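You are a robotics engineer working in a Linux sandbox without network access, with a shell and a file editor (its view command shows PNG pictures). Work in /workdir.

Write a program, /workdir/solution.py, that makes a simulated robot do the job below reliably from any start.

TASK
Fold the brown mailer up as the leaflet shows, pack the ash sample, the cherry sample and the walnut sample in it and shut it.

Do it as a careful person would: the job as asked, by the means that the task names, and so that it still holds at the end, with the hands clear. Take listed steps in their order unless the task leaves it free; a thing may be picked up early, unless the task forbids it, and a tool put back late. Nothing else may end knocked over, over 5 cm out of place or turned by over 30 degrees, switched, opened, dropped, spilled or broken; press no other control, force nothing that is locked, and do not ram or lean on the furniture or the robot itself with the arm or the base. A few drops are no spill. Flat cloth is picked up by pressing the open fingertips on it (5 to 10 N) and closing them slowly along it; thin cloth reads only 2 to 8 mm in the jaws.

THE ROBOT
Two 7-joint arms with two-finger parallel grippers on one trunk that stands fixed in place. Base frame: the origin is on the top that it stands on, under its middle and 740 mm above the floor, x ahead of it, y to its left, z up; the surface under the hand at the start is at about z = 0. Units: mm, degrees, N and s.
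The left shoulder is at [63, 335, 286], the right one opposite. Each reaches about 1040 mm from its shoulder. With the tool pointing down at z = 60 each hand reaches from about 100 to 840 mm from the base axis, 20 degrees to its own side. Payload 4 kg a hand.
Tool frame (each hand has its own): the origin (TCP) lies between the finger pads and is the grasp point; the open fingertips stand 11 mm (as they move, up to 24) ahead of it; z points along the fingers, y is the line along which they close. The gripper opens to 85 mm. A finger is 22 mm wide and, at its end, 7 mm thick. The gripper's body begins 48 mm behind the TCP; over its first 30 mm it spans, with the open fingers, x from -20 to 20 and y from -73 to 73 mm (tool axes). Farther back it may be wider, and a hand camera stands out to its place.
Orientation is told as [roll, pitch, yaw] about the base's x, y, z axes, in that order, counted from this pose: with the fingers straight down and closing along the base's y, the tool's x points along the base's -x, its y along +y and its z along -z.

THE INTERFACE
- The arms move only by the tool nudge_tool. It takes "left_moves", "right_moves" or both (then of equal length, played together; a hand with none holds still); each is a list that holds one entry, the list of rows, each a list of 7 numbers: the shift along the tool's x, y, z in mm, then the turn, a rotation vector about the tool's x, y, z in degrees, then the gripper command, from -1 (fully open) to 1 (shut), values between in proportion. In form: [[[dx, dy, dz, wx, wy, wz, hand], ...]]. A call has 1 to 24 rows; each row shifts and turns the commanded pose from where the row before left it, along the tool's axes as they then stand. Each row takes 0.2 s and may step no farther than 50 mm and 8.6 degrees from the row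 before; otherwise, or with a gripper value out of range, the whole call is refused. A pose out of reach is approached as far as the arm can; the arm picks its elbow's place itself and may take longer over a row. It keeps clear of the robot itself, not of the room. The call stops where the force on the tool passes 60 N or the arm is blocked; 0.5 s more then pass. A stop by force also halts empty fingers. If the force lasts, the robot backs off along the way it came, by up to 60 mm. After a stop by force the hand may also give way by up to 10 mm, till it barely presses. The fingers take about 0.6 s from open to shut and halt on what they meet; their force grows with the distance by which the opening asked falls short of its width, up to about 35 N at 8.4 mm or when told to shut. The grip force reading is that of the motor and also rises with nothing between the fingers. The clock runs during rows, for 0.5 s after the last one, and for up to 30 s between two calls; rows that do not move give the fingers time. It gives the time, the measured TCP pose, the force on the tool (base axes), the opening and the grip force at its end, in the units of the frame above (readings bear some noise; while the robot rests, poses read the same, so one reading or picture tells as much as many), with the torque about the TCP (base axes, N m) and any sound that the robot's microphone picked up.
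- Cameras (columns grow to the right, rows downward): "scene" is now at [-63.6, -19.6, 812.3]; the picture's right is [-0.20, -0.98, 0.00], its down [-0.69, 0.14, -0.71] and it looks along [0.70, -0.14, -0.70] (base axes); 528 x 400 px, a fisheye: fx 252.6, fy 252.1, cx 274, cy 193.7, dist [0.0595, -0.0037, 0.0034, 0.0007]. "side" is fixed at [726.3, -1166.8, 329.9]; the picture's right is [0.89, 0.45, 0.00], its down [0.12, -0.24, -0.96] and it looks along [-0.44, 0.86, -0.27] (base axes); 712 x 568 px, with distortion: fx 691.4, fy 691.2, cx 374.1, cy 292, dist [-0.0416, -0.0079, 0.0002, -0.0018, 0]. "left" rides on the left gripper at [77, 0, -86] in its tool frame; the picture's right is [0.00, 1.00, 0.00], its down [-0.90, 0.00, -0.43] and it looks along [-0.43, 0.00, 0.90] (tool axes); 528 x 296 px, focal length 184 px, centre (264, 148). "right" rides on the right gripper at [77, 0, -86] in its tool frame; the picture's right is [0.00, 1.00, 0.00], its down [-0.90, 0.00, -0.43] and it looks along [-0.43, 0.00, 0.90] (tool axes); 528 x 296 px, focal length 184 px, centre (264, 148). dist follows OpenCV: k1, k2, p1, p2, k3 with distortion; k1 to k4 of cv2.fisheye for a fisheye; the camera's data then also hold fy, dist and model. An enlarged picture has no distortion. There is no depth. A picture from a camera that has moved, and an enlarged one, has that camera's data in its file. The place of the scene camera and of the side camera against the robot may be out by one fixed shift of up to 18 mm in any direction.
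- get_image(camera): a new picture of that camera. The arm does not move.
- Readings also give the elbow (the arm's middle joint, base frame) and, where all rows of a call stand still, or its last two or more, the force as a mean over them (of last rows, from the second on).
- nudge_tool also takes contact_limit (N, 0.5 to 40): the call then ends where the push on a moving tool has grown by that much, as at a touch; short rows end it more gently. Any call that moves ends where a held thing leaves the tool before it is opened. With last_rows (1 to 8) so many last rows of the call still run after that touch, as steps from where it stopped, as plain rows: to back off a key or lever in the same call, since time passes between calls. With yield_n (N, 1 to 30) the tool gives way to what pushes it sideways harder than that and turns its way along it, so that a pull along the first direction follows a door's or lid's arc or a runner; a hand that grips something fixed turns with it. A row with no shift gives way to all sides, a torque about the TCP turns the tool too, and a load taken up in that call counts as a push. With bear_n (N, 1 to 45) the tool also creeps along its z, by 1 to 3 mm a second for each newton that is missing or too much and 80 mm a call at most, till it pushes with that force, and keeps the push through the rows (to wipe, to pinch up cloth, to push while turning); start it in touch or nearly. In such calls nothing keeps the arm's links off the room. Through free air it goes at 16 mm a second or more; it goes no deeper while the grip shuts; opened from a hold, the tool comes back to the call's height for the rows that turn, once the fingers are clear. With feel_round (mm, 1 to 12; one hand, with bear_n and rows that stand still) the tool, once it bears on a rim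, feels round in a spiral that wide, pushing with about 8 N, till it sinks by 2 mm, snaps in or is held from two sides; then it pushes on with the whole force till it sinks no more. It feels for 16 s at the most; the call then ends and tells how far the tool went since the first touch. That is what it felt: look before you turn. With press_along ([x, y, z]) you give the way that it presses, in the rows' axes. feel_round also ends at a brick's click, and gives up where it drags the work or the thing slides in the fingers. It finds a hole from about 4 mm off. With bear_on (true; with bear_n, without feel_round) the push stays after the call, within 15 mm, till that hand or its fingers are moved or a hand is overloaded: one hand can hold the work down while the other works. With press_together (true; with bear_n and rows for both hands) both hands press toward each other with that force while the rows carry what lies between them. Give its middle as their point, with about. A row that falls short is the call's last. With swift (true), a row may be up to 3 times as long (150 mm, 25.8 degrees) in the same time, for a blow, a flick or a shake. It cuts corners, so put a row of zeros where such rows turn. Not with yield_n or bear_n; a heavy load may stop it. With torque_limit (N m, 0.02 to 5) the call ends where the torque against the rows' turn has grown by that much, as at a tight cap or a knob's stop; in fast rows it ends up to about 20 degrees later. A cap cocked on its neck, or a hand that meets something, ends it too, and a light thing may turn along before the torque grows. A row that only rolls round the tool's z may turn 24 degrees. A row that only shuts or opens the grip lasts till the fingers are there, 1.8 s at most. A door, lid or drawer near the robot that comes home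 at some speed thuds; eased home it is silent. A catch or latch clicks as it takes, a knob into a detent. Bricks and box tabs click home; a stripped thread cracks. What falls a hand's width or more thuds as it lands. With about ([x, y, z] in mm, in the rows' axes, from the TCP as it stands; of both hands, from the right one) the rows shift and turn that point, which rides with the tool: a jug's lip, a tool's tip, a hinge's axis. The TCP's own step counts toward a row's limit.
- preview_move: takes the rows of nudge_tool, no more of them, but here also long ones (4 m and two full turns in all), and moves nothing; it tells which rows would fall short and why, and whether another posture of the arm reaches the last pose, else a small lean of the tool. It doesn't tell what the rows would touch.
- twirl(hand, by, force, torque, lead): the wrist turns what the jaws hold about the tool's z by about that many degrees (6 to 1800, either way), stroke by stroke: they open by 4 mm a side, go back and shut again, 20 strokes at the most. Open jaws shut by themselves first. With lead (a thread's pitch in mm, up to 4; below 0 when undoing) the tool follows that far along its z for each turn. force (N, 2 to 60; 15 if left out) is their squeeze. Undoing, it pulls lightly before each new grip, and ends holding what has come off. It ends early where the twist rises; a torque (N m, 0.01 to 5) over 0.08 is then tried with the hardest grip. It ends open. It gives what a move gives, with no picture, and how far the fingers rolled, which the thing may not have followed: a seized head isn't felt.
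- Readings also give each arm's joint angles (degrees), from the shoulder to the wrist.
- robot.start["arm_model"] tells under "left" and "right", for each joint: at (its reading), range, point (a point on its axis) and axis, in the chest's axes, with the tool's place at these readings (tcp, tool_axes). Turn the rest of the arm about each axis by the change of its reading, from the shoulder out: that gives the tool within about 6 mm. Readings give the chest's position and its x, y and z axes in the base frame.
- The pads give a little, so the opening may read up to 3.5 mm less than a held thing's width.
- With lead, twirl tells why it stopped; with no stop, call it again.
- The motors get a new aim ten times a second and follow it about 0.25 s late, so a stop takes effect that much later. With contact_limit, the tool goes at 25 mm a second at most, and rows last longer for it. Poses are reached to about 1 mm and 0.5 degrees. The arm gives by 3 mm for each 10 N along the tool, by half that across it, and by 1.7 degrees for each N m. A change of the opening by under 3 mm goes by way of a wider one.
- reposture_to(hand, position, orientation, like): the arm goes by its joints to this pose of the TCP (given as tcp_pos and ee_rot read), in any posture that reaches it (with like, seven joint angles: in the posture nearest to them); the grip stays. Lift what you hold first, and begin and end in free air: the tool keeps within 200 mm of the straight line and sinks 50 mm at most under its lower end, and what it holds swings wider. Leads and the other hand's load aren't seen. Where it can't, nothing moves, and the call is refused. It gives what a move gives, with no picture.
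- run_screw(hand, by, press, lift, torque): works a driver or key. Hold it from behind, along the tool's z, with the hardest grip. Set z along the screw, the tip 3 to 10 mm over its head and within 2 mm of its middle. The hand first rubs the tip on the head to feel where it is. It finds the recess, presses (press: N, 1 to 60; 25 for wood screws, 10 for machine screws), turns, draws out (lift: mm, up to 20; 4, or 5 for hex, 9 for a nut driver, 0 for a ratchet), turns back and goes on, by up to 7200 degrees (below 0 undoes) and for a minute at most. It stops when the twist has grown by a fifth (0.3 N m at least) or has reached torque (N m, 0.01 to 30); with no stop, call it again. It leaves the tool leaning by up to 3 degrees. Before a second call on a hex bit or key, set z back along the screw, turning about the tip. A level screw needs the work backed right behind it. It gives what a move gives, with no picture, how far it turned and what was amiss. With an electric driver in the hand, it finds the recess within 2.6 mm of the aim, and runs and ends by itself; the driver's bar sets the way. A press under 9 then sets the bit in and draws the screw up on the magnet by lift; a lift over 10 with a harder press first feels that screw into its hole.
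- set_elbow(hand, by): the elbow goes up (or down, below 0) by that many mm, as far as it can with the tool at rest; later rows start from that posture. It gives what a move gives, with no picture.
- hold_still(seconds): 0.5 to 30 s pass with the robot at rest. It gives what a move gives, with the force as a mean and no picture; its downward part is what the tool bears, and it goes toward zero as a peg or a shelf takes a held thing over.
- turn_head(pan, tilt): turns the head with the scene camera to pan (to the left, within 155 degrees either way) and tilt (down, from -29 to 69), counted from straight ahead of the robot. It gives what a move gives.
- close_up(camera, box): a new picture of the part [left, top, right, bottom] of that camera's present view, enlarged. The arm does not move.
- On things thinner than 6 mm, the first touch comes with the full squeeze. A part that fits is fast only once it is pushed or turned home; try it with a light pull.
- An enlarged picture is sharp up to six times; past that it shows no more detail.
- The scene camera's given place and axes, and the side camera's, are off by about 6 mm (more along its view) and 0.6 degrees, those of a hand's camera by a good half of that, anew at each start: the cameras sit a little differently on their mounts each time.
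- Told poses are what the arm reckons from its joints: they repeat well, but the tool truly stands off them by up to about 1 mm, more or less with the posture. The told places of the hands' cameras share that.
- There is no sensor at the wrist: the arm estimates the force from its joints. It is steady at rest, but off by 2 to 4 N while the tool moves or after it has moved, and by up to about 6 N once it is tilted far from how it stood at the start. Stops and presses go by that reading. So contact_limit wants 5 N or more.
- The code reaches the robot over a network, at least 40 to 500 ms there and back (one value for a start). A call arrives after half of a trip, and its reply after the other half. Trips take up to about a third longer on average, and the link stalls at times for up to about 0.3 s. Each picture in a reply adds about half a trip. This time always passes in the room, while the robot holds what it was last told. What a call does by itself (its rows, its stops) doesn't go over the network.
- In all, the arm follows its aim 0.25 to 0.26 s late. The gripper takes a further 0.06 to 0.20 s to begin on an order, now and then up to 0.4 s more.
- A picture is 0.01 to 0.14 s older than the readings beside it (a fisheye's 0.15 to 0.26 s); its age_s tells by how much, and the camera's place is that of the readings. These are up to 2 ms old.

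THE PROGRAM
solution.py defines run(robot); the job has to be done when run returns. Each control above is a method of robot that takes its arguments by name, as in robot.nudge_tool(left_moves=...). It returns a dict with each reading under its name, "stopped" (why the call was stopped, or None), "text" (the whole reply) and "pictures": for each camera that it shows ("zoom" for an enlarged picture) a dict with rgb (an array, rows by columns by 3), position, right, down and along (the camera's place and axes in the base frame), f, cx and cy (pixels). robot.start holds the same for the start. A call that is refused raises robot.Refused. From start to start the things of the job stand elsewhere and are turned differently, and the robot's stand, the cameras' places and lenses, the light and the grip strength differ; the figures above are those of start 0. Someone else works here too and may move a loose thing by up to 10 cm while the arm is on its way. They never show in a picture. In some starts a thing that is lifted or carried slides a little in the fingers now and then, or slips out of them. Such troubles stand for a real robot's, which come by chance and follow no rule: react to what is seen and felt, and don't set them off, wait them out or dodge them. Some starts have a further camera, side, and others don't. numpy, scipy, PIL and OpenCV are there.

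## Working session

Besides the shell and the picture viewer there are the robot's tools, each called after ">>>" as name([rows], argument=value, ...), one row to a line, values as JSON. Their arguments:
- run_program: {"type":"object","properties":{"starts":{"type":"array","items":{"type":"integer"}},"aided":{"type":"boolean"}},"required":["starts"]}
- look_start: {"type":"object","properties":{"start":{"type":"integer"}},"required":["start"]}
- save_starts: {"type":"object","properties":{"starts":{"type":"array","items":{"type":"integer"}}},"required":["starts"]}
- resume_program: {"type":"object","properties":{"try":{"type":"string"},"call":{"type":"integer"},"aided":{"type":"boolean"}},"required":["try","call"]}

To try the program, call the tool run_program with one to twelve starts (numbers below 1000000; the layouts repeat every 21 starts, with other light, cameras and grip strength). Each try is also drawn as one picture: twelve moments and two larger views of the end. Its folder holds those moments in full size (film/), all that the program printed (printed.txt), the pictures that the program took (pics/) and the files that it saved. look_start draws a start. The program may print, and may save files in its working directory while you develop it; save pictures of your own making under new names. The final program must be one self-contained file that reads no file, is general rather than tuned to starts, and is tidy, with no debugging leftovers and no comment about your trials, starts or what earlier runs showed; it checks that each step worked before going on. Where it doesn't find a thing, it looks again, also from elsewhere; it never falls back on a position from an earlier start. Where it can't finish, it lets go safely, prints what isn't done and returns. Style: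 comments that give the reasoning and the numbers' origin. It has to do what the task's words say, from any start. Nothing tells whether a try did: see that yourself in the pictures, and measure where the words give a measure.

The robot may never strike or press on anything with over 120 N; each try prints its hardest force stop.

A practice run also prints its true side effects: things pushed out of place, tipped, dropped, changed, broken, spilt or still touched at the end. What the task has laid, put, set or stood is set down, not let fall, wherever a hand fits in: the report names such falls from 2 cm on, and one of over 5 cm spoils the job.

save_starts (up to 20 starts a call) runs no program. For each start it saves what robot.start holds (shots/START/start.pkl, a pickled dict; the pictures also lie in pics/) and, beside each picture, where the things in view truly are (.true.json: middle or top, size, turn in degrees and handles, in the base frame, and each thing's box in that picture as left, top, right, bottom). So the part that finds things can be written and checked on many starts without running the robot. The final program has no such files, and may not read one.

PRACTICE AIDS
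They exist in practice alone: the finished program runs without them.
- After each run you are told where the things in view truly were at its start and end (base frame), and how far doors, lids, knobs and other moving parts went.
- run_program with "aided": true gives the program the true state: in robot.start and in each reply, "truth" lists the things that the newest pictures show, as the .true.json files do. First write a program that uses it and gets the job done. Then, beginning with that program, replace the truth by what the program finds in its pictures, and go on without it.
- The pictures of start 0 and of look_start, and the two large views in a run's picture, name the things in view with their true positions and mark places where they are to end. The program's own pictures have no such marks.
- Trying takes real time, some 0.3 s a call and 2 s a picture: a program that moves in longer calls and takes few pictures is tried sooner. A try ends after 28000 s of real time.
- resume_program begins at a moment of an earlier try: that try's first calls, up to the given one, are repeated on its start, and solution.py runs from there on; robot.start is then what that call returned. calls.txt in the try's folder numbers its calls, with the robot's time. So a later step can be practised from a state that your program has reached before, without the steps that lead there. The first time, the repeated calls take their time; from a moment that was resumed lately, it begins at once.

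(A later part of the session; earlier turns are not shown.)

```bash
cd /workdir; cat dev/k_job.py
```

```text
# ---------------------------------------------------------------- looking about

# Places and camera headings from which the right hand overlooks the table. Seeing the blank from
# all three, turned by 80 degrees and 25 cm apart, fixes the cameras to within a millimetre.
VANTAGES = ((st(0, 600) + 320 * UP, -30), (st(-60, 640) + 330 * UP, -110), (st(-20, 820) + 300 * UP, -45))


def rise(rig, hands=HANDS):
    rig.move({h: [(rig.aim[h][0] + max(300 - rig.aim[h][0][2], 0) * UP, rig.aim[h][1], 85)] for h in hands})


def overlook(rig):
    """Both hands go high over the table, into postures from which all that follows is in reach."""
    rise(rig)
    for hand, p in (("right", VANTAGES[0][0]), ("left", st(100, 280) + 320 * UP)):
        rig.posture(hand, p, tool(toward(CAMERA_SIDE)))


def visit(rig, vantage):
    rig.to("right", vantage[0], tool(toward(vantage[1])))


def survey(rig, eyes):
    """The first round: the blank, the cameras, the table and the samples."""
    overlook(rig)
    views = []
    for vantage in VANTAGES:
        visit(rig, vantage)
        eyes.blank(eyes.B)
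        views += eyes.view("right")
    eyes.table = survey_table(views + eyes.view("left"))
    for name in WOODS:
        find_sample(rig, eyes, name)


def find_blank(rig, eyes, guess):
    if eyes.blank(guess):
        return
    overlook(rig)
    for vantage in VANTAGES:
        visit(rig, vantage)
        if eyes.blank():
            return overlook(rig)
    raise Trouble("the mailer is nowhere to be seen")


def find_sample(rig, eyes, name):
    rise(rig, ["right"])
    for vantage in VANTAGES[::-1]:
        visit(rig, vantage)
        if eyes.seek(name):
            return
    raise Trouble("the %s sample is nowhere to be seen" % name)


def look(rig, eyes, guess=None, changed=None):
    """The mailer's frame. If it is not made out, the free hands draw back for another look."""
    if not eyes.mailer(guess, changed):
        poses = {h: rig.aim[h] for h in HANDS if h not in rig.busy}
        for hand, (p, R) in poses.items():
            rig.to(hand, p - 60 * R[:, 2])
        if not eyes.mailer(guess, changed):
            raise Trouble("the mailer cannot be made out")
        for hand, (p, R) in poses.items():
            rig.to(hand, p)
    return eyes.B


# ---------------------------------------------------------------- the samples

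SAMPLE_RIM = densely(SAMPLE, 12)


def take(rig, eyes, name, depth):
    """Picks a sample off the table, with the fingertips `depth` below its top. Someone may move
    it at any time, so it is looked at from 150 above and once more from 35."""
    height, facing = 150, lengthwise(eyes.samples[name])
    for _ in range(14):
        S = eyes.samples[name]
        facing = lengthwise(S) if height > 35 else lengthwise(S, facing)
        p, R = gripping(S(0, 0, 16 - depth), facing)
        rig.move({"right": [(p + height * UP, R, 85)]})
        seen = eyes.sample(name, 130 if height > 35 else 40)
        if not seen:
            if height > 35:
                find_sample(rig, eyes, name)
            height = 150
        elif np.linalg.norm(seen.c - S.c) > 15 or abs(seen.V @ facing) > sin(10):
            continue
        elif height > 35:
            height = 35
        elif grasp(rig, *gripping(seen(0, 0, 16 - depth), lengthwise(seen, facing))):
            return
        else:
            rig.to("right", p + 35 * UP)
    raise Trouble("the %s sample could not be picked up" % name)


def gap(frame, half, points):
    """Distance from a rectangle on the table to the nearest of the points."""
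    return np.linalg.norm(np.maximum(abs(frame.local(points)[:, :2]) - half, 0), axis=1).min()


def in_the_work(S):
    """Whether a sample lies where the mailer or the hands come down to the table at the stations."""
    rim = S.out(SAMPLE_RIM)
    return (rim @ ALONG < np.interp(rim @ BACK, (-175, -155, -35, -15), (610, 650, 660, 770))).any()


def parking_plan(samples, swept, table):
    """{name: place} for the samples that are in the way."""
    def crowded(A, B):    # 14 by 50: the open fingers
        return min(gap(P, half, Q.out(SAMPLE_RIM)) for P, Q in ((A, B), (B, A)) for half in ((55, 34), (14, 50))) == 0

    spots = [Frame(st(back, along), yaw) for back in range(-230, 170, 10)
             for along in np.arange(table.end - 36, 630, -10) for yaw in (-45, 45)]
    spots = [S for S in spots if not in_the_work(Frame(S.c - 4 * ALONG + 4 * BACK, S.yaw))    # 4: to spare
             and np.linalg.norm((S.c - SHOULDER["right"])[:2]) < 680    # in reach of an upright hand
             and (S.out(SAMPLE) @ BACK).min() > table.front + 17]
    dear = np.array([15 * max(25 - gap(S, (45, 24), swept), 0) + 3 * max(S.c @ ALONG + 80 - table.end, 0)
                     for S in spots])    # close to the blank's way, or to the table's end
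    for pull in (0, 10):    # the nearest places, or, on a short table, packed into its front corner
        places, plan = dict(samples), {}
        for name in sorted(samples, key=lambda n: samples[n].c @ (BACK - ALONG)):
            if in_the_work(samples[name]) or gap(samples[name], (45, 24), swept) < 18:
                cost = dear + [np.linalg.norm(S.c - samples[name].c) + pull * S.c @ (BACK - ALONG) for S in spots]
                plan[name] = next((spots[i] for i in cost.argsort()
                                   if not any(crowded(spots[i], places[n]) for n in places if n != name)), None)
                places[name] = plan[name] or samples[name]
        if all(plan.values()):
            return {name: spot for name, spot in plan.items() if np.linalg.norm(spot.c - samples[name].c) > 6
                    or abs(spot.V @ samples[name].U) > sin(8)}
    raise Trouble("there is no room to lay the samples aside")


def lay_aside(rig, eyes, name, spot):
    for _ in range(5):
        take(rig, eyes, name, 11)
        try:
            rig.by("right", 26 * UP, step=25)    # just over the other samples
            if not put_down(rig, spot.c, lengthwise(spot), 11, 26):
                raise Trouble("there is something where the %s sample was to lie" % name)
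            place = spot
        except Slip:    # it lies below the hand, perhaps on another one, so it is taken up again first
            place = Frame(rig.pose("right")[0], spot.yaw)
        p, R = rig.aim["right"]
        rig.move({"right": [(p + 30 * UP, R, 61), (p + 140 * UP, R, 85)]})
        eyes.samples[name] = place
        if not eyes.sample(name, 100):
            find_sample(rig, eyes, name)
        if place is spot:
            return
    raise Trouble("the %s sample could not be laid aside" % name)


def clear_the_way(rig, eyes):
    """Lays aside the samples that the blank would sweep or the work would cover."""
    outline = densely(np.c_[OUTLINE, np.zeros(len(OUTLINE))], 30)
    swept = np.vstack([pose.out(outline) for _, poses in Route(eyes.table.leaflet).strokes(eyes.B) for pose in poses])
    for _ in range(12):
        plan = parking_plan(eyes.samples, swept, eyes.table)
        if not plan:
            return
        lay_aside(rig, eyes, *next(iter(plan.items())))
    raise Trouble("the samples could not be laid aside")


def lies_well(B, S):
    """Whether a sample in the box leaves room for the wings beside it and the tuck before it."""
    u, v, _ = B.local(S.out(SAMPLE)).T
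    return abs(u).max() < 88 and v.min() > -51


def pack(rig, eyes, name, u, depth):
    """Lays a sample in the box, with its length from front to back and its middle at u.
    The open hand fits between the walls only within 26 of the middle; from there it pushes."""
    side, within = np.sign(u), None
    for _ in range(5):
        B = eyes.B
        beside, R = B(-240, 0), tool(toward(-10))
        try:
            if within is None:
                rig.to("right", beside + 170 * UP, R)
                take(rig, eyes, name, depth)
                rig.by("right", 30 * UP, step=25)    # carried low as far as the box
                rig.move({"right": [(beside + 57 * UP, R), (beside + 135 * UP, R)]}, step=30)
            else:    # it fell in, or lies badly: it is picked up again
                p, R = gripping(within(0, 0, 19 - depth), lengthwise(within, -B.V))
                rig.move({"right": [(p + 110 * UP, R, 61)]})
                if not grasp(rig, p, R):
                    raise Slip()
                rig.to("right", p + 105 * UP, step=25)
            p, R = gripping(B(side * 26, 5, 19 - depth), -B.V)
            rig.move({"right": [(p + 105 * UP, R)]}, step=30)
            B = look(rig, eyes)
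            if not put_down(rig, B(side * 26, 5, 3), -B.V, depth, 105):
                rig.to("right", beside + 135 * UP, tool(toward(-10)), step=30)    # it has slid in the fingers
                put_down(rig, eyes.samples[name].c, lengthwise(eyes.samples[name]), depth, 105)
                raise Slip()
            if u:
                push_aside(rig, B, side, 26, abs(u))
            placed = True
        except Slip:
            placed = False
        p, R = rig.aim["right"]
        detour = [(beside + 170 * UP, tool(toward(-10)))] if B.local(p)[0] < -240 else []    # clear of the lid
        rig.move({"right": [(p + max(150 - p[2], 0) * UP, R), *detour, (B(0, 0, 170), tool(-B.V), 85)]})
        B = look(rig, eyes)
        within = eyes.contents().get(name)
        # One that lies by a side wall cannot be gripped again; the fingers do not fit there.
        if within and (placed and lies_well(B, within) or abs(B.local(within.c)[0]) > 36):
            return
    raise Trouble("the %s sample could not be packed" % name)


# ---------------------------------------------------------------- the job

# The mailer is slid from one place to the next, for each step to be in reach of both hands.
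SIDE_STATION = Frame(st(19, 541), 119)
PACK_STATION = Frame(st(45, 480), 119)
WING_STATIONS = {-1: Frame(st(22, 557), 119), 1: Frame(st(-35, 535), 42)}
LID_STATION = Frame(st(30, 620), 90)


def near(B, goal, mm, degrees):
    return np.linalg.norm(B.c - goal.c) < mm and abs(wrap(B.yaw - goal.yaw)) < degrees


def steer(rig, eyes):
    """Brings the flat blank to its station, one stroke at a time."""
    route = Route(eyes.table.leaflet, [S.c for S in eyes.samples.values()])
    for _ in range(25):
        if near(eyes.B, STATION, 12, 4):
            overlook(rig)
            find_blank(rig, eyes, eyes.B)
            if near(eyes.B, STATION, 15, 5):
                return
        cage, poses = route.strokes(eyes.B)[0]
        if stroke(rig, cage, poses):
            find_blank(rig, eyes, poses[-1])
        else:
            route.shun(cage)
            overlook(rig)
            find_blank(rig, eyes, None)
    raise Trouble("the blank could not be steered into place")


def fold(rig, eyes, step, result, least):
    """Does a step till the first panel of `result`, the angles that it leaves once the card has
    sprung back, is seen to stand at `least` degrees or more."""
    panel = next(iter(result))
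    for _ in range(5):
        moved_to = None
        with suppress(Jolt):
            moved_to = step(eyes.B)
        look(rig, eyes, moved_to, result)
        if eyes.angles[panel] >= least:
            return eyes.B
    raise Trouble("the %s would not fold" % (panel if isinstance(panel, str) else panel[0]))


def shift(rig, eyes, hand, side, goal):
    """Slides the box to the goal by a side wall, which that hand then still holds."""
    for _ in range(3):
        if hand not in rig.busy:
            take_wall(rig, hand, look(rig, eyes), side)
        if 5 < rig.width(hand) < 14:    # the double wall reads 9.3
            slide(rig, hand, look(rig, eyes), goal)
            if near(look(rig, eyes, goal), goal, 15, 6):
                return eyes.B
        leave_wall(rig, hand)
    raise Trouble("the box could not be slid along")


def raise_walls(rig, eyes):
    def front(B):    # till it is first held down, the blank may still be moved away
        if "right" in rig.busy:
            lift_off(rig, "right", 100)
        if not near(B, STATION, 25, 8):
            overlook(rig)
            steer(rig, eyes)
            B = eyes.B
        rig.move({"right": [(B(-75, 120, 110), tool(-B.U), 0)]})
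        front_wall(rig, B, eyes.angles.get("front", 0))

    # An ear on a wall that leans out by more than some 12 degrees stands too high for the side to roll over.
    fold(rig, eyes, front, {"front": 85, ("front ear", 1): -7, ("front ear", -1): -7}, 79)
    result = {"back": 83, "lid": -39, "tuck": 24, ("back ear", 1): -26, ("back ear", -1): -26}
    fold(rig, eyes, lambda B: back_wall(rig, B, eyes.angles.get("back", 0)), result, 79)


def close_side(rig, eyes, hand, side):
    """Ears in, the side wall up, over and down, and its tabs into the slots; the other hand holds the base."""
    look(rig, eyes)
    for end, wall in ((1, "back"), (-1, "front")):
        # An ear that is bent in pulls its wall out by 5 degrees, unless the other side holds it.
        result = {(wall + " ear", side): 90, wall: eyes.angles[wall] - 5 * (side < 0)}
        B = fold(rig, eyes, lambda B: ear(rig, hand, B, side, end), result, 60)
    if side > 0:    # the left hand comes round to the pose for prying
        rig.to(hand, B(240, -10, 110), tool(-B.V, B.U, 6))
    result = {("outer", side): 90, ("top", side): 10, ("inner", side): 127}
    B = fold(rig, eyes, lambda B: side_wall(rig, hand, B, side), result, 70)
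    lock_side(rig, hand, B, side)
    eyes.angles.update({("outer", side): 90, ("top", side): 85, ("inner", side): 95, "front": 84.5, "back": 84.5})
    rig.grip(hand, 0)
    lift_off(rig, HANDS[hand == "left"], 110)


def close_sides(rig, eyes):
    """Each hand closes the side next to it, and then slides the box on by that wall."""
    B = eyes.B
    hold_down(rig, "left", B(65, -5, 3), tool(-B.V, -B.V, 8), 22)
    rig.to("right", B(-260, 200, 80))
    close_side(rig, eyes, "right", -1)
    rig.to("left", B(150, -110, 200), tool(-B.V))
    shift(rig, eyes, "right", -1, SIDE_STATION)
    leave_wall(rig, "right")

    B = look(rig, eyes)
    rig.to("right", B(-70, 0, 135), tool(-B.U))
    hold_down(rig, "right", B(-55, 0, 3), tool(-B.U), 95)
    rig.posture("left", B(230, 40, 130), tool(B.U, B.U, 40))
    close_side(rig, eyes, "left", 1)
    rig.to("right", B(-170, 0, 200), tool(-B.V))
    B = shift(rig, eyes, "left", 1, PACK_STATION)
    leave_wall(rig, "left")
    rig.to("left", B(230, -40, 170), tool(-B.V))
    look(rig, eyes)


def pack_all(rig, eyes):
    """The samples (48 wide) lie side by side, 6 apart. The middle one comes last, and is held
    higher up, so that the fingers stay clear of the others."""
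    for name, u, depth in (("ash", 54, 11), ("cherry", -54, 11), ("walnut", 0, 8)):
        pack(rig, eyes, name, u, depth)


def lid_angle(eyes):
    """0 with the lid lying level behind the box, 180 with it shut."""
    return eyes.angles["back"] + eyes.angles["lid"]


def bend_wing(rig, eyes, hand, side, lid, share):
    look(rig, eyes)
    name = "wing", side
    fold(rig, eyes, lambda B: start_wing(rig, hand, B, side, lid_angle(eyes)), {name: 51, "lid": lid}, 33)
    return fold(rig, eyes, lambda B: wing(rig, hand, B, side, lid_angle(eyes), share), {name: 90, "lid": -8}, 78)


def bend_wings(rig, eyes):
    """Each hand bends the wing next to it, while the other holds the box by the far wall."""
    B = eyes.B
    rig.move({"right": [(B(-240, 0, 170), tool(toward(-10))),
                        (WING_STATIONS[-1](-200, 100, 280), tool(-B.U, B.V, 20))]})
    rig.to("left", B(130, -60, 170))
    shift(rig, eyes, "left", 1, WING_STATIONS[-1])
    B = bend_wing(rig, eyes, "right", -1, -38, 0)
    leave_wall(rig, "left")
    rig.to("left", B(200, -40, 200), tool(-B.V))
    rig.to("right", B(-190, -40, 170), tool(-B.V))
    B = shift(rig, eyes, "right", -1, WING_STATIONS[1])
    rig.posture("left", B(160, 130, 290), tool(B.U, B.U + B.V, 20), 10)
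    bend_wing(rig, eyes, "left", 1, -15, 1)


def shut(rig, eyes):
    """The right hand tucks the lid in while the left holds the box; then both leave it."""
    B = shift(rig, eyes, "right", -1, LID_STATION)
    leave_wall(rig, "right")
    rig.move({"right": [(B(-130, -60, 330), tool(-B.V)), (B(-60, 30, 340), tool(-B.U))]})
    rig.posture("left", B(200, -18, 180), tool(-B.V, B.U, 35), 10)
    anchor(rig, "left", look(rig, eyes), 1)
    look(rig, eyes)
    fold(rig, eyes, lambda B: bend_tuck(rig, "right", B, lid_angle(eyes), eyes.angles["tuck"]),
         {"tuck": 53, "lid": -20}, 42)
    B = fold(rig, eyes, lambda B: shut_lid(rig, "right", B, lid_angle(eyes)), {"lid": 95, "tuck": 84}, 86)
    lift_off(rig, "left", 120, unit(UP + B.U))
    rig.call("hold_still", seconds=5)
    look(rig, eyes)
    if eyes.angles["lid"] < 86:
        raise Trouble("the lid has sprung open again")


def bring_into_place(rig, eyes):
    survey(rig, eyes)
    if eyes.B is None:
        find_blank(rig, eyes, None)
    clear_the_way(rig, eyes)
    overlook(rig)
    find_blank(rig, eyes, eyes.B)
    steer(rig, eyes)


STAGES = (("bringing the blank into place", bring_into_place), ("raising the front and back walls", raise_walls),
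          ("closing the sides", close_sides), ("packing the samples", pack_all),
          ("bending the lid's wings", bend_wings), ("shutting the lid", shut))


def let_go(rig):
    """Sets down what is carried, opens the fingers a little and draws both hands back."""
    rig.pressing.clear()
    if rig.carrying:
        with suppress(Trouble, rig.robot.Refused):
            rig.to("right", rig.aim["right"][0] * [1, 1, 0] + 22 * UP, step=20, contact_limit=8)
        rig.carrying = False
    for hand in HANDS:
        with suppress(Trouble, rig.robot.Refused):    # the other arm may be in the way
            rig.grip(hand, min(max(rig.width(hand), 0) + 12, 85))
            rig.by(hand, -70 * rig.aim[hand][1][:, 2], step=15)
        with suppress(Trouble, rig.robot.Refused):
            rig.by(hand, max(260 - rig.aim[hand][0][2], 0) * UP, step=25)


def do(rig, eyes):
    for done, (_, stage) in enumerate(STAGES):
        try:
            stage(rig, eyes)
        except (Trouble, rig.robot.Refused) as trouble:
            print(traceback.format_exc()[-1200:]) #dev
            print("Stopped: %s. Not done: %s." % (trouble, "; ".join(what for what, _ in STAGES[done:])))
            return let_go(rig)
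    print("The mailer is folded, packed and shut.")
```

```bash
cd /workdir; tail -120 runs/070_start2/log.txt | cut -c1-260
```

```text
press jolts 0 #150 t213 l -51.5 -22.6 27.8 F 12.2 -5.4 28.0 w0.0
edge give 6.2 shift 0.0 #152 t217 r -57.0 287.9 23.1 F 2.2 11.6 3.0 w52.3
lifted give -0.1 #153 t221 r -56.1 246.7 76.1 F -0.2 1.3 -0.2 w50.4
short 9.2 #160 t241 r -70.9 38.6 52.7 F -2.1 10.5 16.8 w0.0
short 2.5 #161 t242 r -70.9 34.9 48.5 F -2.6 13.3 24.0 w0.0
short -0.2 #162 t242 r -70.8 33.5 46.7 F -3.8 12.1 22.8 w0.0
raise_walls #167 t255 q0.90/347 at 29 440 150.4 bac=82 lid=-40 tuc=18 +baea=-24 -baea=-22 | err 1.1 0.6 0.4 bac:82 lid:-38 tuc:12 -baea:-24
press jolts 0 #172 t262 l 64.0 -8.3 27.5 F 9.8 -6.6 29.6 w0.0
close_side #176 t265 q0.88/280 at 29 441 150.4  | err 0.5 0.8 0.4 
short 0.8 #180 t279 r -76.5 24.1 36.6 F 0.2 -0.2 -2.2 w0.0
close_side #185 t291 q0.93/232 at 28 441 150.4 -baea=90 bac=78 | err 0.9 0.9 0.4 bac:78 -baea:90
short 0.2 #190 t306 r -78.5 -27.7 36.7 F 0.3 0.6 -0.8 w0.0
close_side #195 t318 q0.91/272 at 27 443 150.3 -frea=90 fro=78 | err 0.3 0.8 0.3 fro:80 -frea:90
edge give 7.6 shift 0.0 #197 t324 r -221.8 -0.5 23.8 F -12.1 -0.2 -0.4 w52.1
lifted give 4.7 #198 t329 r -178.6 -0.4 87.4 F -4.2 1.5 5.1 w51.1
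roll #204 t345 r -98.0 -0.0 77.0 F 0.8 -0.7 0.3 w46.3
   STOP #205 nudge_tool stopped in row 6 (right hand): the held thing left the tool; the commanded pose is now the measured one 
roll #206 t348 r -96.9 -0.3 68.2 F 1.6 -0.0 3.2 w29.5
close_side #209 t348 q0.92/239 at 27 443 150.3 -ou=90 -to=10 -in=127 | err 1.0 1.0 0.3 -ou:90 -to:11 -in:127
pinch g33 #211 t358 r -100.7 -11.0 39.0 F 4.0 0.2 21.6 w9.1
bear z-3 s1 g1 #213 t362 r -96.9 -10.1 35.4 F -10.8 3.0 31.2 w28.3
set g1 #214 t365 r -96.4 -10.3 34.6 F -10.9 2.9 29.9 w28.3
air g35 #215 t368 r -100.7 -11.1 37.1 F -1.3 1.5 5.9 w9.1
bear z2 s0 g35 #216 t370 r -100.7 -11.0 36.8 F 1.9 0.4 22.8 w9.1
bear z-4 s-0 g34 #217 t371 r -100.7 -11.1 35.6 F 1.8 0.7 42.0 w9.1
   SOUND heard: click, click
bear z-5 s-1 g35 #218 t372 r -100.7 -11.1 34.5 F 0.7 3.3 48.5 w9.1
opened g0 #219 t374 r -100.6 -10.5 33.5 F 0.9 1.9 35.6 w16.3
bear z-9 s-2 g0 #220 t376 r -100.5 -10.3 32.8 F -0.7 1.8 44.0 w16.3
seated g0 #221 t382 r -100.6 -10.5 32.7 F -1.1 1.3 43.8 w16.3
eased g0 #222 t385 r -99.5 5.5 55.8 F 0.4 -0.3 0.0 w15.1
shift #229 t389 q0.89/271 at 26 442 150.5  | err 0.6 0.3 0.5 tuc:12
shift #233 t394 q0.75/217 at 19 541 118.5  | err 1.0 0.0 -0.5 
close_sides #238 t397 q0.81/335 at 19 542 118.5  | err -0.7 0.4 -0.5 
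press jolts 0 #242 t406 r -55.2 -1.0 26.4 F 3.8 6.2 29.3 w0.0
close_side #246 t411 q0.75/196 at 19 541 118.0  | err 0.6 1.8 -1.0 
short 0.8 #250 t423 l 76.4 24.0 37.7 F -0.3 1.5 -2.3 w0.0
close_side #255 t435 q0.87/195 at 19 542 118.2 +baea=90 bac=84 | err 1.2 1.0 -0.8 bac:85 +baea:90
short -2.0 #260 t451 l 78.2 -29.3 37.9 F 0.7 2.0 -0.7 w0.0
close_side #265 t464 q0.89/235 at 19 542 118.7 +frea=90 fro=84 | err 1.0 1.4 -0.3 fro:85 +frea:90
edge give 6.5 shift 0.0 #268 t471 l 220.7 -0.4 23.1 F 12.1 0.6 7.2 w51.6
lifted give 0.6 #269 t476 l 175.6 -0.3 84.1 F 0.7 2.3 0.8 w49.9
roll #275 t493 l 98.5 0.1 77.7 F -0.4 3.7 -1.4 w46.3
roll #276 t495 l 97.1 -0.7 68.6 F -1.1 2.9 1.4 w28.8
close_side #279 t495 q0.88/164 at 20 544 118.8 +ou=90 +to=10 +in=127 | err 1.3 1.1 -0.2 +ou:89 +to:8 +in:131
pinch g28 #281 t504 l 99.2 -11.2 39.9 F -1.7 2.4 10.3 w9.1
bear z-4 s3 g4 #283 t509 l 88.4 -10.2 35.8 F 17.0 1.0 21.7 w30.0
bear z-9 s4 g4 #284 t510 l 88.2 -10.0 35.7 F 17.4 0.0 26.6 w30.0
bear z-11 s5 g5 #285 t511 l 88.2 -9.9 35.5 F 16.0 0.2 30.1 w30.0
bear z-12 s6 g4 #286 t513 l 87.8 -9.9 35.7 F 14.5 -0.2 30.9 w30.0
set g4 #287 t515 l 87.7 -9.9 35.6 F 14.1 -0.3 30.6 w30.0
   STOP #288 nudge_tool stopped in row 8 (left hand): the held thing left the tool; the commanded pose is now the measured one 
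air g35 #289 t519 l 97.8 -11.5 37.2 F -3.6 1.6 0.8 w9.1
bear z2 s-1 g35 #290 t521 l 97.8 -11.5 37.2 F 2.2 1.1 12.1 w9.1
bear z-4 s-0 g35 #291 t523 l 97.7 -11.5 37.2 F 7.2 1.2 20.8 w9.1
bear z-10 s1 g34 #292 t524 l 97.7 -11.5 37.2 F 5.6 1.2 27.6 w9.1
bear z-16 s3 g35 #293 t526 l 97.7 -11.5 37.1 F 8.2 0.6 35.5 w9.1
bear z-20 s5 g35 #294 t527 l 97.7 -11.5 37.0 F 5.2 0.6 39.8 w9.1
   SOUND heard: click, click
air g35 #295 t532 l 97.5 -11.4 36.1 F -1.7 1.3 1.7 w9.1
opened g0 #296 t533 l 97.4 -11.4 36.0 F 2.0 1.5 5.5 w16.1
bear z2 s-1 g0 #297 t535 l 96.5 -11.0 35.1 F 6.1 0.2 12.3 w16.1
bear z-4 s0 g0 #298 t537 l 95.9 -10.8 34.2 F 7.9 0.2 17.9 w16.1
bear z-10 s1 g0 #299 t538 l 95.3 -10.4 33.7 F 10.1 1.1 24.8 w16.1
bear z-16 s2 g0 #300 t540 l 94.8 -10.2 33.1 F 9.7 1.0 32.2 w16.1
bear z-22 s4 g1 #301 t541 l 94.6 -10.1 32.8 F 10.7 1.3 38.1 w16.3
bear z-25 s6 g0 #302 t543 l 94.5 -9.9 32.7 F 8.4 0.3 41.0 w16.3
seated g1 #303 t549 l 94.4 -9.8 33.0 F 6.4 1.1 40.6 w16.3
eased g0 #304 t553 l 98.4 5.1 56.4 F -0.2 1.6 0.3 w15.1
shift #311 t560 q0.92/193 at 19 546 119.2  | err -0.2 0.6 0.2 +to:90 +in:90
shift #315 t563 q0.92/214 at 45 480 119.0  | err -0.7 1.2 0.0 +to:90 +in:90
close_sides #321 t568 q0.93/386 at 46 480 119.0  | err -0.7 0.7 0.0 +in:90
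    locate ash sure 0.86 share 1.00
   sample ash #324 -231 665 136 off 1 err 1.1
    locate ash sure 0.83 share 1.00
   sample ash #326 -231 665 136 off 1 err 1.2
gripped #329 t581 r -255.3 214.8 24.7 F -0.4 0.5 -0.4 w48.0
   STOP #331 nudge_tool stopped in row 2 (right hand): the held thing left the tool; the commanded pose is now the measured one 
pack #335 t587 q0.95/331 at 46 480 119.0  | err -0.5 0.2 0.0 +in:90
    locate ash sure 0.47 share 0.44
    locate cherry sure -0.00 share 0.00
    locate walnut sure -0.00 share 0.00
   contents {'ash': [-3.0, -19.0, 97]} [[-257.0, 219.0, 8.0]]
gripped #340 t594 r -3.1 -18.7 28.5 F 0.6 0.3 -0.4 w0.0
pack #345 t598 q0.95/334 at 46 480 119.0  | err -0.5 0.1 0.0 +in:90
    locate ash sure 0.49 share 0.47
    locate cherry sure -0.00 share 0.08
    locate walnut sure -0.00 share 0.08
   contents {'ash': [-1.0, -18.0, 91]} [[-257.0, 220.0, 8.0]]
gripped #350 t606 r -1.1 -17.0 29.1 F -0.0 -0.1 -1.0 w0.0
pack #355 t610 q0.95/336 at 46 480 119.0  | err -0.5 0.1 -0.0 +in:90
    locate ash sure 0.45 share 0.47
    locate cherry sure 0.00 share 0.00
    locate walnut sure 0.00 share 0.00
   contents {'ash': [-1.0, -18.0, 91]} [[-257.0, 219.0, 8.0]]
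gripped #360 t617 r -0.6 -17.8 29.3 F 0.1 0.8 -0.4 w0.0
pack #365 t621 q0.94/337 at 46 480 119.0  | err -0.5 0.1 0.0 +in:90
    locate ash sure 0.47 share 0.47
    locate cherry sure -0.01 share 0.00
    locate walnut sure -0.01 share 0.00
   contents {'ash': [-1.0, -18.0, 91]} [[-257.0, 219.0, 8.0]]
gripped #370 t628 r -0.5 -17.4 29.3 F 0.4 0.8 -1.3 w0.0
pack #375 t633 q0.94/333 at 46 480 119.0  | err -0.6 0.2 0.0 +in:90
    locate ash sure 0.44 share 0.31
    locate cherry sure -0.02 share 0.00
    locate walnut sure -0.02 share 0.00
   contents {} []
Traceback (most recent call last):
  File "solution.py", line 1934, in do
    stage(rig, eyes)
    ~~~~~^^^^^^^^^^^
  File "solution.py", line 1852, in pack_all
    pack(rig, eyes, name, u, depth)
    ~~~~^^^^^^^^^^^^^^^^^^^^^^^^^^^
  File "solution.py", line 1730, in pack
    raise Trouble("the %s sample could not be packed" % name)
<run_path>.Trouble: the ash sample could not be packed

Stopped: the ash sample could not be packed. Not done: packing the samples; bending the lid's wings; shutting the lid.
table {'leaflet': np.float64(241.99999999999997), 'end': np.float64(752.0)} fixes {'scene': [16.0, 4.7, -27.8, -0.1, -0.5, 0.1], 'left': [1.0, -0.5, -4.5, 0.3, -0.1, 0.1], 'right': [5.1, 2.9, -4.3, 0.2, 0.0, 0.1]}
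```

```bash
cd /workdir; cat dev/b_arm.py; sed -n 1,90p dev/i_shut.py
```

```text
# ---------------------------------------------------------------- the arms

# Shoulder, link lengths and joint senses are read off robot.start["arm_model"].
SHOULDER = {"left": vec(60, 330, 286), "right": vec(60, -330, 286)}
SENSE = {"left": vec(-1, 1, 1, 1, 1, 1, 1), "right": vec(1, 1, -1, 1, -1, 1, -1)}
RANGE = np.array([[-175, 175], [-126, 126], [-175, 175], [2, 145], [-175, 175], [-117, 117], [-175, 175]])
UPPER_ARM, FOREARM, WRIST_TO_TCP = 420.8, 314.4, 309.5
TIP = 23.8    # the shut fingertips stand this far ahead of the TCP


def arm_points(hand, p, R, swivel=0):
    """Shoulder, elbow and wrist for a tool pose (swivel 0: elbow at its highest), or None."""
    S, W = SHOULDER[hand], p - WRIST_TO_TCP * R[:, 2]
    d = np.linalg.norm(W - S)
    if not 245 < d < UPPER_ARM + FOREARM - 1:    # 245: the elbow's limit of 145 degrees
        return None
    n = (W - S) / d
    along = (UPPER_ARM ** 2 - FOREARM ** 2 + d * d) / (2 * d)
    return S, S + along * n + np.sqrt(UPPER_ARM ** 2 - along ** 2) * (turn(n, swivel) @ unit(UP - n * n[2])), W


def joints(hand, p, R, swivel=0, flip=False):
    """Joint angles for a tool pose, or None where it is out of reach."""
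    points = arm_points(hand, p, R, swivel)
    if points is None:
        return None
    S, E, W = points
    q, M = [], np.eye(3)
    for link, flipped in ((E - S, False), (W - E, False), (R[:, 2], flip)):
        d = M.T @ unit(link)
        roll, bend = heading(d), np.degrees(np.arccos(np.clip(d[2], -1, 1)))
        q += [roll + 180, -bend] if flipped else [roll, bend]
        M = M @ turn(UP, q[-2]) @ turn([0, 1, 0], q[-1])
    return wrap(vec(*q, heading(-M.T @ R[:, 0])) * SENSE[hand])


def spare(q):
    """Degrees left to the nearest joint limit."""
    return -99. if q is None else float(np.minimum(q - RANGE[:, 0], RANGE[:, 1] - q).min())


class Trouble(Exception):
    """A step did not come out as it should."""


class Slip(Trouble):
    """The sample has left the fingers."""


class Jolt(Trouble):
    """The holding hand has let the mailer slide."""


class Rig:
    """Moves the hands through poses given in the base frame, and checks that they got there."""

    def __init__(self, robot):
        self.robot, self.now = robot, robot.start
        self.heard = 0    # clicks so far
        self.carrying = False    # whether the right hand has a sample
        self.busy = set()    # the hands that hold or touch the mailer between two steps
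        self.pressing = {}    # {hand: (force, way)} of a hand that holds the mailer down
        self.jolts = 0    # how often such a push was broken off
        self.aim = {h: self.pose(h) for h in HANDS}    # rows count from the commanded pose
        self.opening = {h: float(np.clip(self.width(h), 0, 85)) for h in HANDS}

    def pose(self, hand):
        R = Rotation.from_euler("xyz", self.now[hand + "_ee_rot"], degrees=True).as_matrix()
        return vec(*self.now[hand + "_tcp_pos"]), R @ FINGERS_DOWN

    def force(self, hand):
        return vec(*self.now[hand + "_wrist_force"])

    def width(self, hand):
        return self.now[hand + "_gripper_width"]

    def call(self, control, **arguments):
        reply = getattr(self.robot, control)(**arguments)
        if "left_tcp_pos" in reply:
            self.now = reply
        self.heard += reply["text"].count("click")
        for hand in [h for h in self.pressing if h + "_still pressing with" not in self.now]:
            # An overload, however brief, ends the push; without it the mailer would slide away.
            self.jolts, self.aim[hand] = self.jolts + 1, self.pose(hand)
            push = self.pressing.pop(hand)
            if self.jolts > 15:
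                raise Trouble("the %s hand cannot hold the mailer down" % hand)
            self.press(hand, *push)
        return reply

    def press(self, hand, force, way):
        """Leaves a hand bearing on what its shut tips touch, while the other hand works."""
        self.pressing[hand] = force, way
        self.busy.add(hand)
        self.call("nudge_tool", **{hand + "_moves": [[[0, 0, 0, 0, 0, 0, 1]] * 4]},
                  bear_n=force, bear_on=True, press_along=(self.aim[hand][1].T @ way).tolist())

    def rows(self, ways, step, swing):
        """Rows for one or both hands. A way is a list of (position, axes[, opening])."""
        rows, stage = {h: [] for h in ways}, []
        state = {h: (*self.aim[h], self.opening[h]) for h in ways}
        for i in range(max(map(len, ways.values()))):
            goals, count = {}, 1
            for h, way in ways.items():
                p, R, *w = way[min(i, len(way) - 1)]
                goals[h] = (p, R, w[0] if w else state[h][2])
                count = max(count, np.linalg.norm(p - state[h][0]) / step, angle_between(state[h][1], R) / swing)
            count = int(np.ceil(count - 1e-6))
            stage += [i] * count
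            for h, (p, R, w) in goals.items():
                p0, axes, w0 = state[h]
                spin = Rotation.from_matrix(axes.T @ R).as_rotvec() / count
                for k in range(1, count + 1):
                    grip = np.clip(1 - (w0 + (w - w0) * k / count) / 42.5, -1, 1)
                    rows[h].append([float(x) for x in (*axes.T @ (p - p0) / count, *np.degrees(spin), grip)])
                    axes = axes @ Rotation.from_rotvec(spin).as_matrix()
                state[h] = (p, R, w)
        return rows, stage, state

    def move(self, ways, step=40, swing=8, rest=0, restarts=6, **options):
        """Plays the ways together, in rows of at most `step` mm and `swing` degrees, and adds `rest`
        rows that stand still. Returns True where a contact_limit ended the move."""
        rows, stage, goal = self.rows(ways, step, swing)
        for h in rows:
            rows[h] += [[0.] * 6 + rows[h][-1][6:]] * rest
            self.pressing.pop(h, None)
        for first in range(0, len(next(iter(rows.values()))), 24):
            moves = {h + "_moves": [r[first:first + 24]] for h, r in rows.items()}
            reply = self.call("nudge_tool", **moves, **options)
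            short, why = "out of reach" in reply["text"], reply["stopped"] or ""
            lost = "left the tool" in why
            if self.carrying and (lost or self.width("right") < 40):    # a sample is 48 wide
                self.aim.update((h, self.pose(h)) for h in ways)
                self.carrying = False
                raise Slip("a sample slipped out of the fingers")
            if restarts and (lost or any("(%s hand)" % h in why for h in self.pressing)):
                # Card that gives way between the fingers is taken for a slip, and a jolt of the
                # holding hand stops the working one too. Neither is in its way: go on from there.
                row = first + int((re.findall(r"row (\d+)", why) or [len(stage) + rest - first])[0])
                for h in ways:
                    self.aim[h], self.opening[h] = self.pose(h), 42.5 * (1 - rows[h][row - 1][6])
                done = stage[min(row, len(stage)) - 1]
                ways = {h: way[min(done, len(way) - 1):] for h, way in ways.items()}
                return self.move(ways, step, swing, rest, restarts - 1, **options)
            if why or short:
                for h in ways:
                    p = self.pose(h)[0]
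                    if "as far along" in why and len(ways[h]) == 1:
                        line = unit(goal[h][0] - self.aim[h][0])    # the aim stays on the rows' line
                        self.aim[h] = (self.aim[h][0] + line * ((p - self.aim[h][0]) @ line), goal[h][1])
                    else:
                        self.aim[h] = self.pose(h)
                    self.opening[h] = goal[h][2]
                if "contact_limit" in options and not short:
                    return True
                raise Trouble("the %s hand stopped short: %s" % (" and ".join(ways), why or "out of reach"))
        for h in ways:
            self.aim[h], self.opening[h] = goal[h][:2], goal[h][2]
        return False

    def to(self, hand, p, R=None, opening=None, **options):
        R = self.aim[hand][1] if R is None else R
        return self.move({hand: [(p, R, self.opening[hand] if opening is None else opening)]}, **options)

    def by(self, hand, shift, **options):
        return self.to(hand, self.aim[hand][0] + shift, **options)

    def grip(self, hand, opening):
        self.to(hand, self.aim[hand][0], opening=opening)

    def posture(self, hand, p, R, swivel=0, flips=(False, True)):
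        """Goes by the joints, into the posture with the elbow up and the forearm least twisted."""
        like = max((joints(hand, p, R, swivel, flip) for flip in flips),
                   key=lambda q: -999 if q is None else min(spare(q), 25) - abs(q[4]) / 10)
        if like is None:
            raise Trouble("a pose of the %s hand is out of reach" % hand)
        self.call("reposture_to", hand=hand, position=p.tolist(), like=like.tolist(),
                  orientation=Rotation.from_matrix(R @ FINGERS_DOWN).as_euler("xyz", degrees=True).tolist())
        there = self.pose(hand)
        if np.linalg.norm(there[0] - p) > 5 or angle_between(there[1], R) > 3:
            self.aim[hand] = there
            raise Trouble("the %s arm did not reach its posture" % hand)
        self.aim[hand] = (p, R)




# ---------------------------------------------------------------- packing and shutting

def gripping(P, camera_side):
    """The pose that has the fingertips at P while they stand 48 apart, as upright as the reach allows."""
    R = reaching("right", P, camera_side)[1]
    return P - ahead(48) * R[:, 2], R


def lengthwise(sample, like=toward(CAMERA_SIDE)):
    """That of the two ways along a sample which is nearer to `like`."""
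    return max((sample.U, -sample.U), key=lambda d: d @ like)


def grasp(rig, p, R):
    """Comes down the last 35 mm and shuts. True if a sample's width is then in the fingers."""
    rig.move({"right": [(p + 35 * UP, R, 61)]})
    if rig.to("right", p, step=10, contact_limit=9):    # it may lie across another, on which a finger stands
        rig.by("right", 3.5 * UP)    # the tips swing 2.6 forward as they shut
    rig.grip("right", 0)
    rig.carrying = 43 < rig.width("right") < 51    # 48, less what the pads give
    rig.say('gripped', ['right']) #dev
    if not rig.carrying:
        rig.to("right", rig.aim["right"][0], opening=61, rest=3)
    return rig.carrying


def put_down(rig, place, camera_side, depth, height):
    """Lowers the sample from that height till it touches, and lets go. Returns False, with the
    sample raised again, if it touches higher up than on another sample."""
    p, R = gripping(place + (16 - depth) * UP, camera_side)
    rig.move({"right": [(p + height * UP, R)]}, step=30)
    rig.to("right", p - 2 * UP, step=10, contact_limit=8)
    rig.say('down', ['right']) #dev
    if rig.pose("right")[0][2] > p[2] + 22:
        rig.to("right", p + height * UP)
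        return False
    rig.carrying = False
    rig.to("right", rig.aim["right"][0] + UP / 2, opening=53, rest=3)
    return True


def push_aside(rig, B, side, start, goal):
    """Pushes a sample along the box's bottom with the shut tips, its middle from u = start to goal."""
    R = rig.aim["right"][1]

    def tips(u, z):
        return tips_at(B(side * u, 5, z), R)

    # The tips touch at 24 + 6.7 from the middle: half the sample's width and half their own.
    over = tips(start - 36, 32)
    rig.move({"right": [(rig.aim["right"][0] + 24 * UP, R), over, over, tips(start - 36, 12.5)]}, step=12)
    rig.move({"right": [tips(goal - 24 - 6.7, 12.5), tips(goal - 36, 14)]}, step=6)


def anchor(rig, hand, B, side):
    """Holds the box by pressing on the outer corner of a side wall's ridge, clear of the lid."""
    out = side * B.U
    R = tool(-B.V, out, 35)
    p = B(side * 104, -18, 72) - TIP * R[:, 2]
    rig.move({hand: [(p + 50 * out + 60 * UP, R, 0), (p - 12 * R[:, 2], R)]})
    rig.to(hand, p, step=4)
    rig.press(hand, 25, -unit(UP + out / 5))
    rig.say('anchor', [hand]) #dev


def by_the_wall(B, side, opening):
    """The pose that pinches a side wall near the front, leant away from the lid."""
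    R = tool(-B.V, -B.V, 17)
    return B(side * 99.4, -28, 44) - ahead(16) * R[:, 2], R, opening


def take_wall(rig, hand, B, side):
    p, R, w = by_the_wall(B, side, 40)
    rig.move({hand: [(p - 70 * R[:, 2], R, w), (p, R)]}, step=25)
    rig.grip(hand, 0)
    rig.busy.add(hand)
    rig.say('wall', [hand]) #dev


def leave_wall(rig, hand):
    rig.grip(hand, 34)
    rig.by(hand, -85 * rig.aim[hand][1][:, 2])
    rig.busy.discard(hand)


def lid_crease(B):
    """On top of the back wall, which leans out by 5 degrees once the sides hold its ears."""
    return Crease(B(0, 67.5, 70.5), B.V)
```

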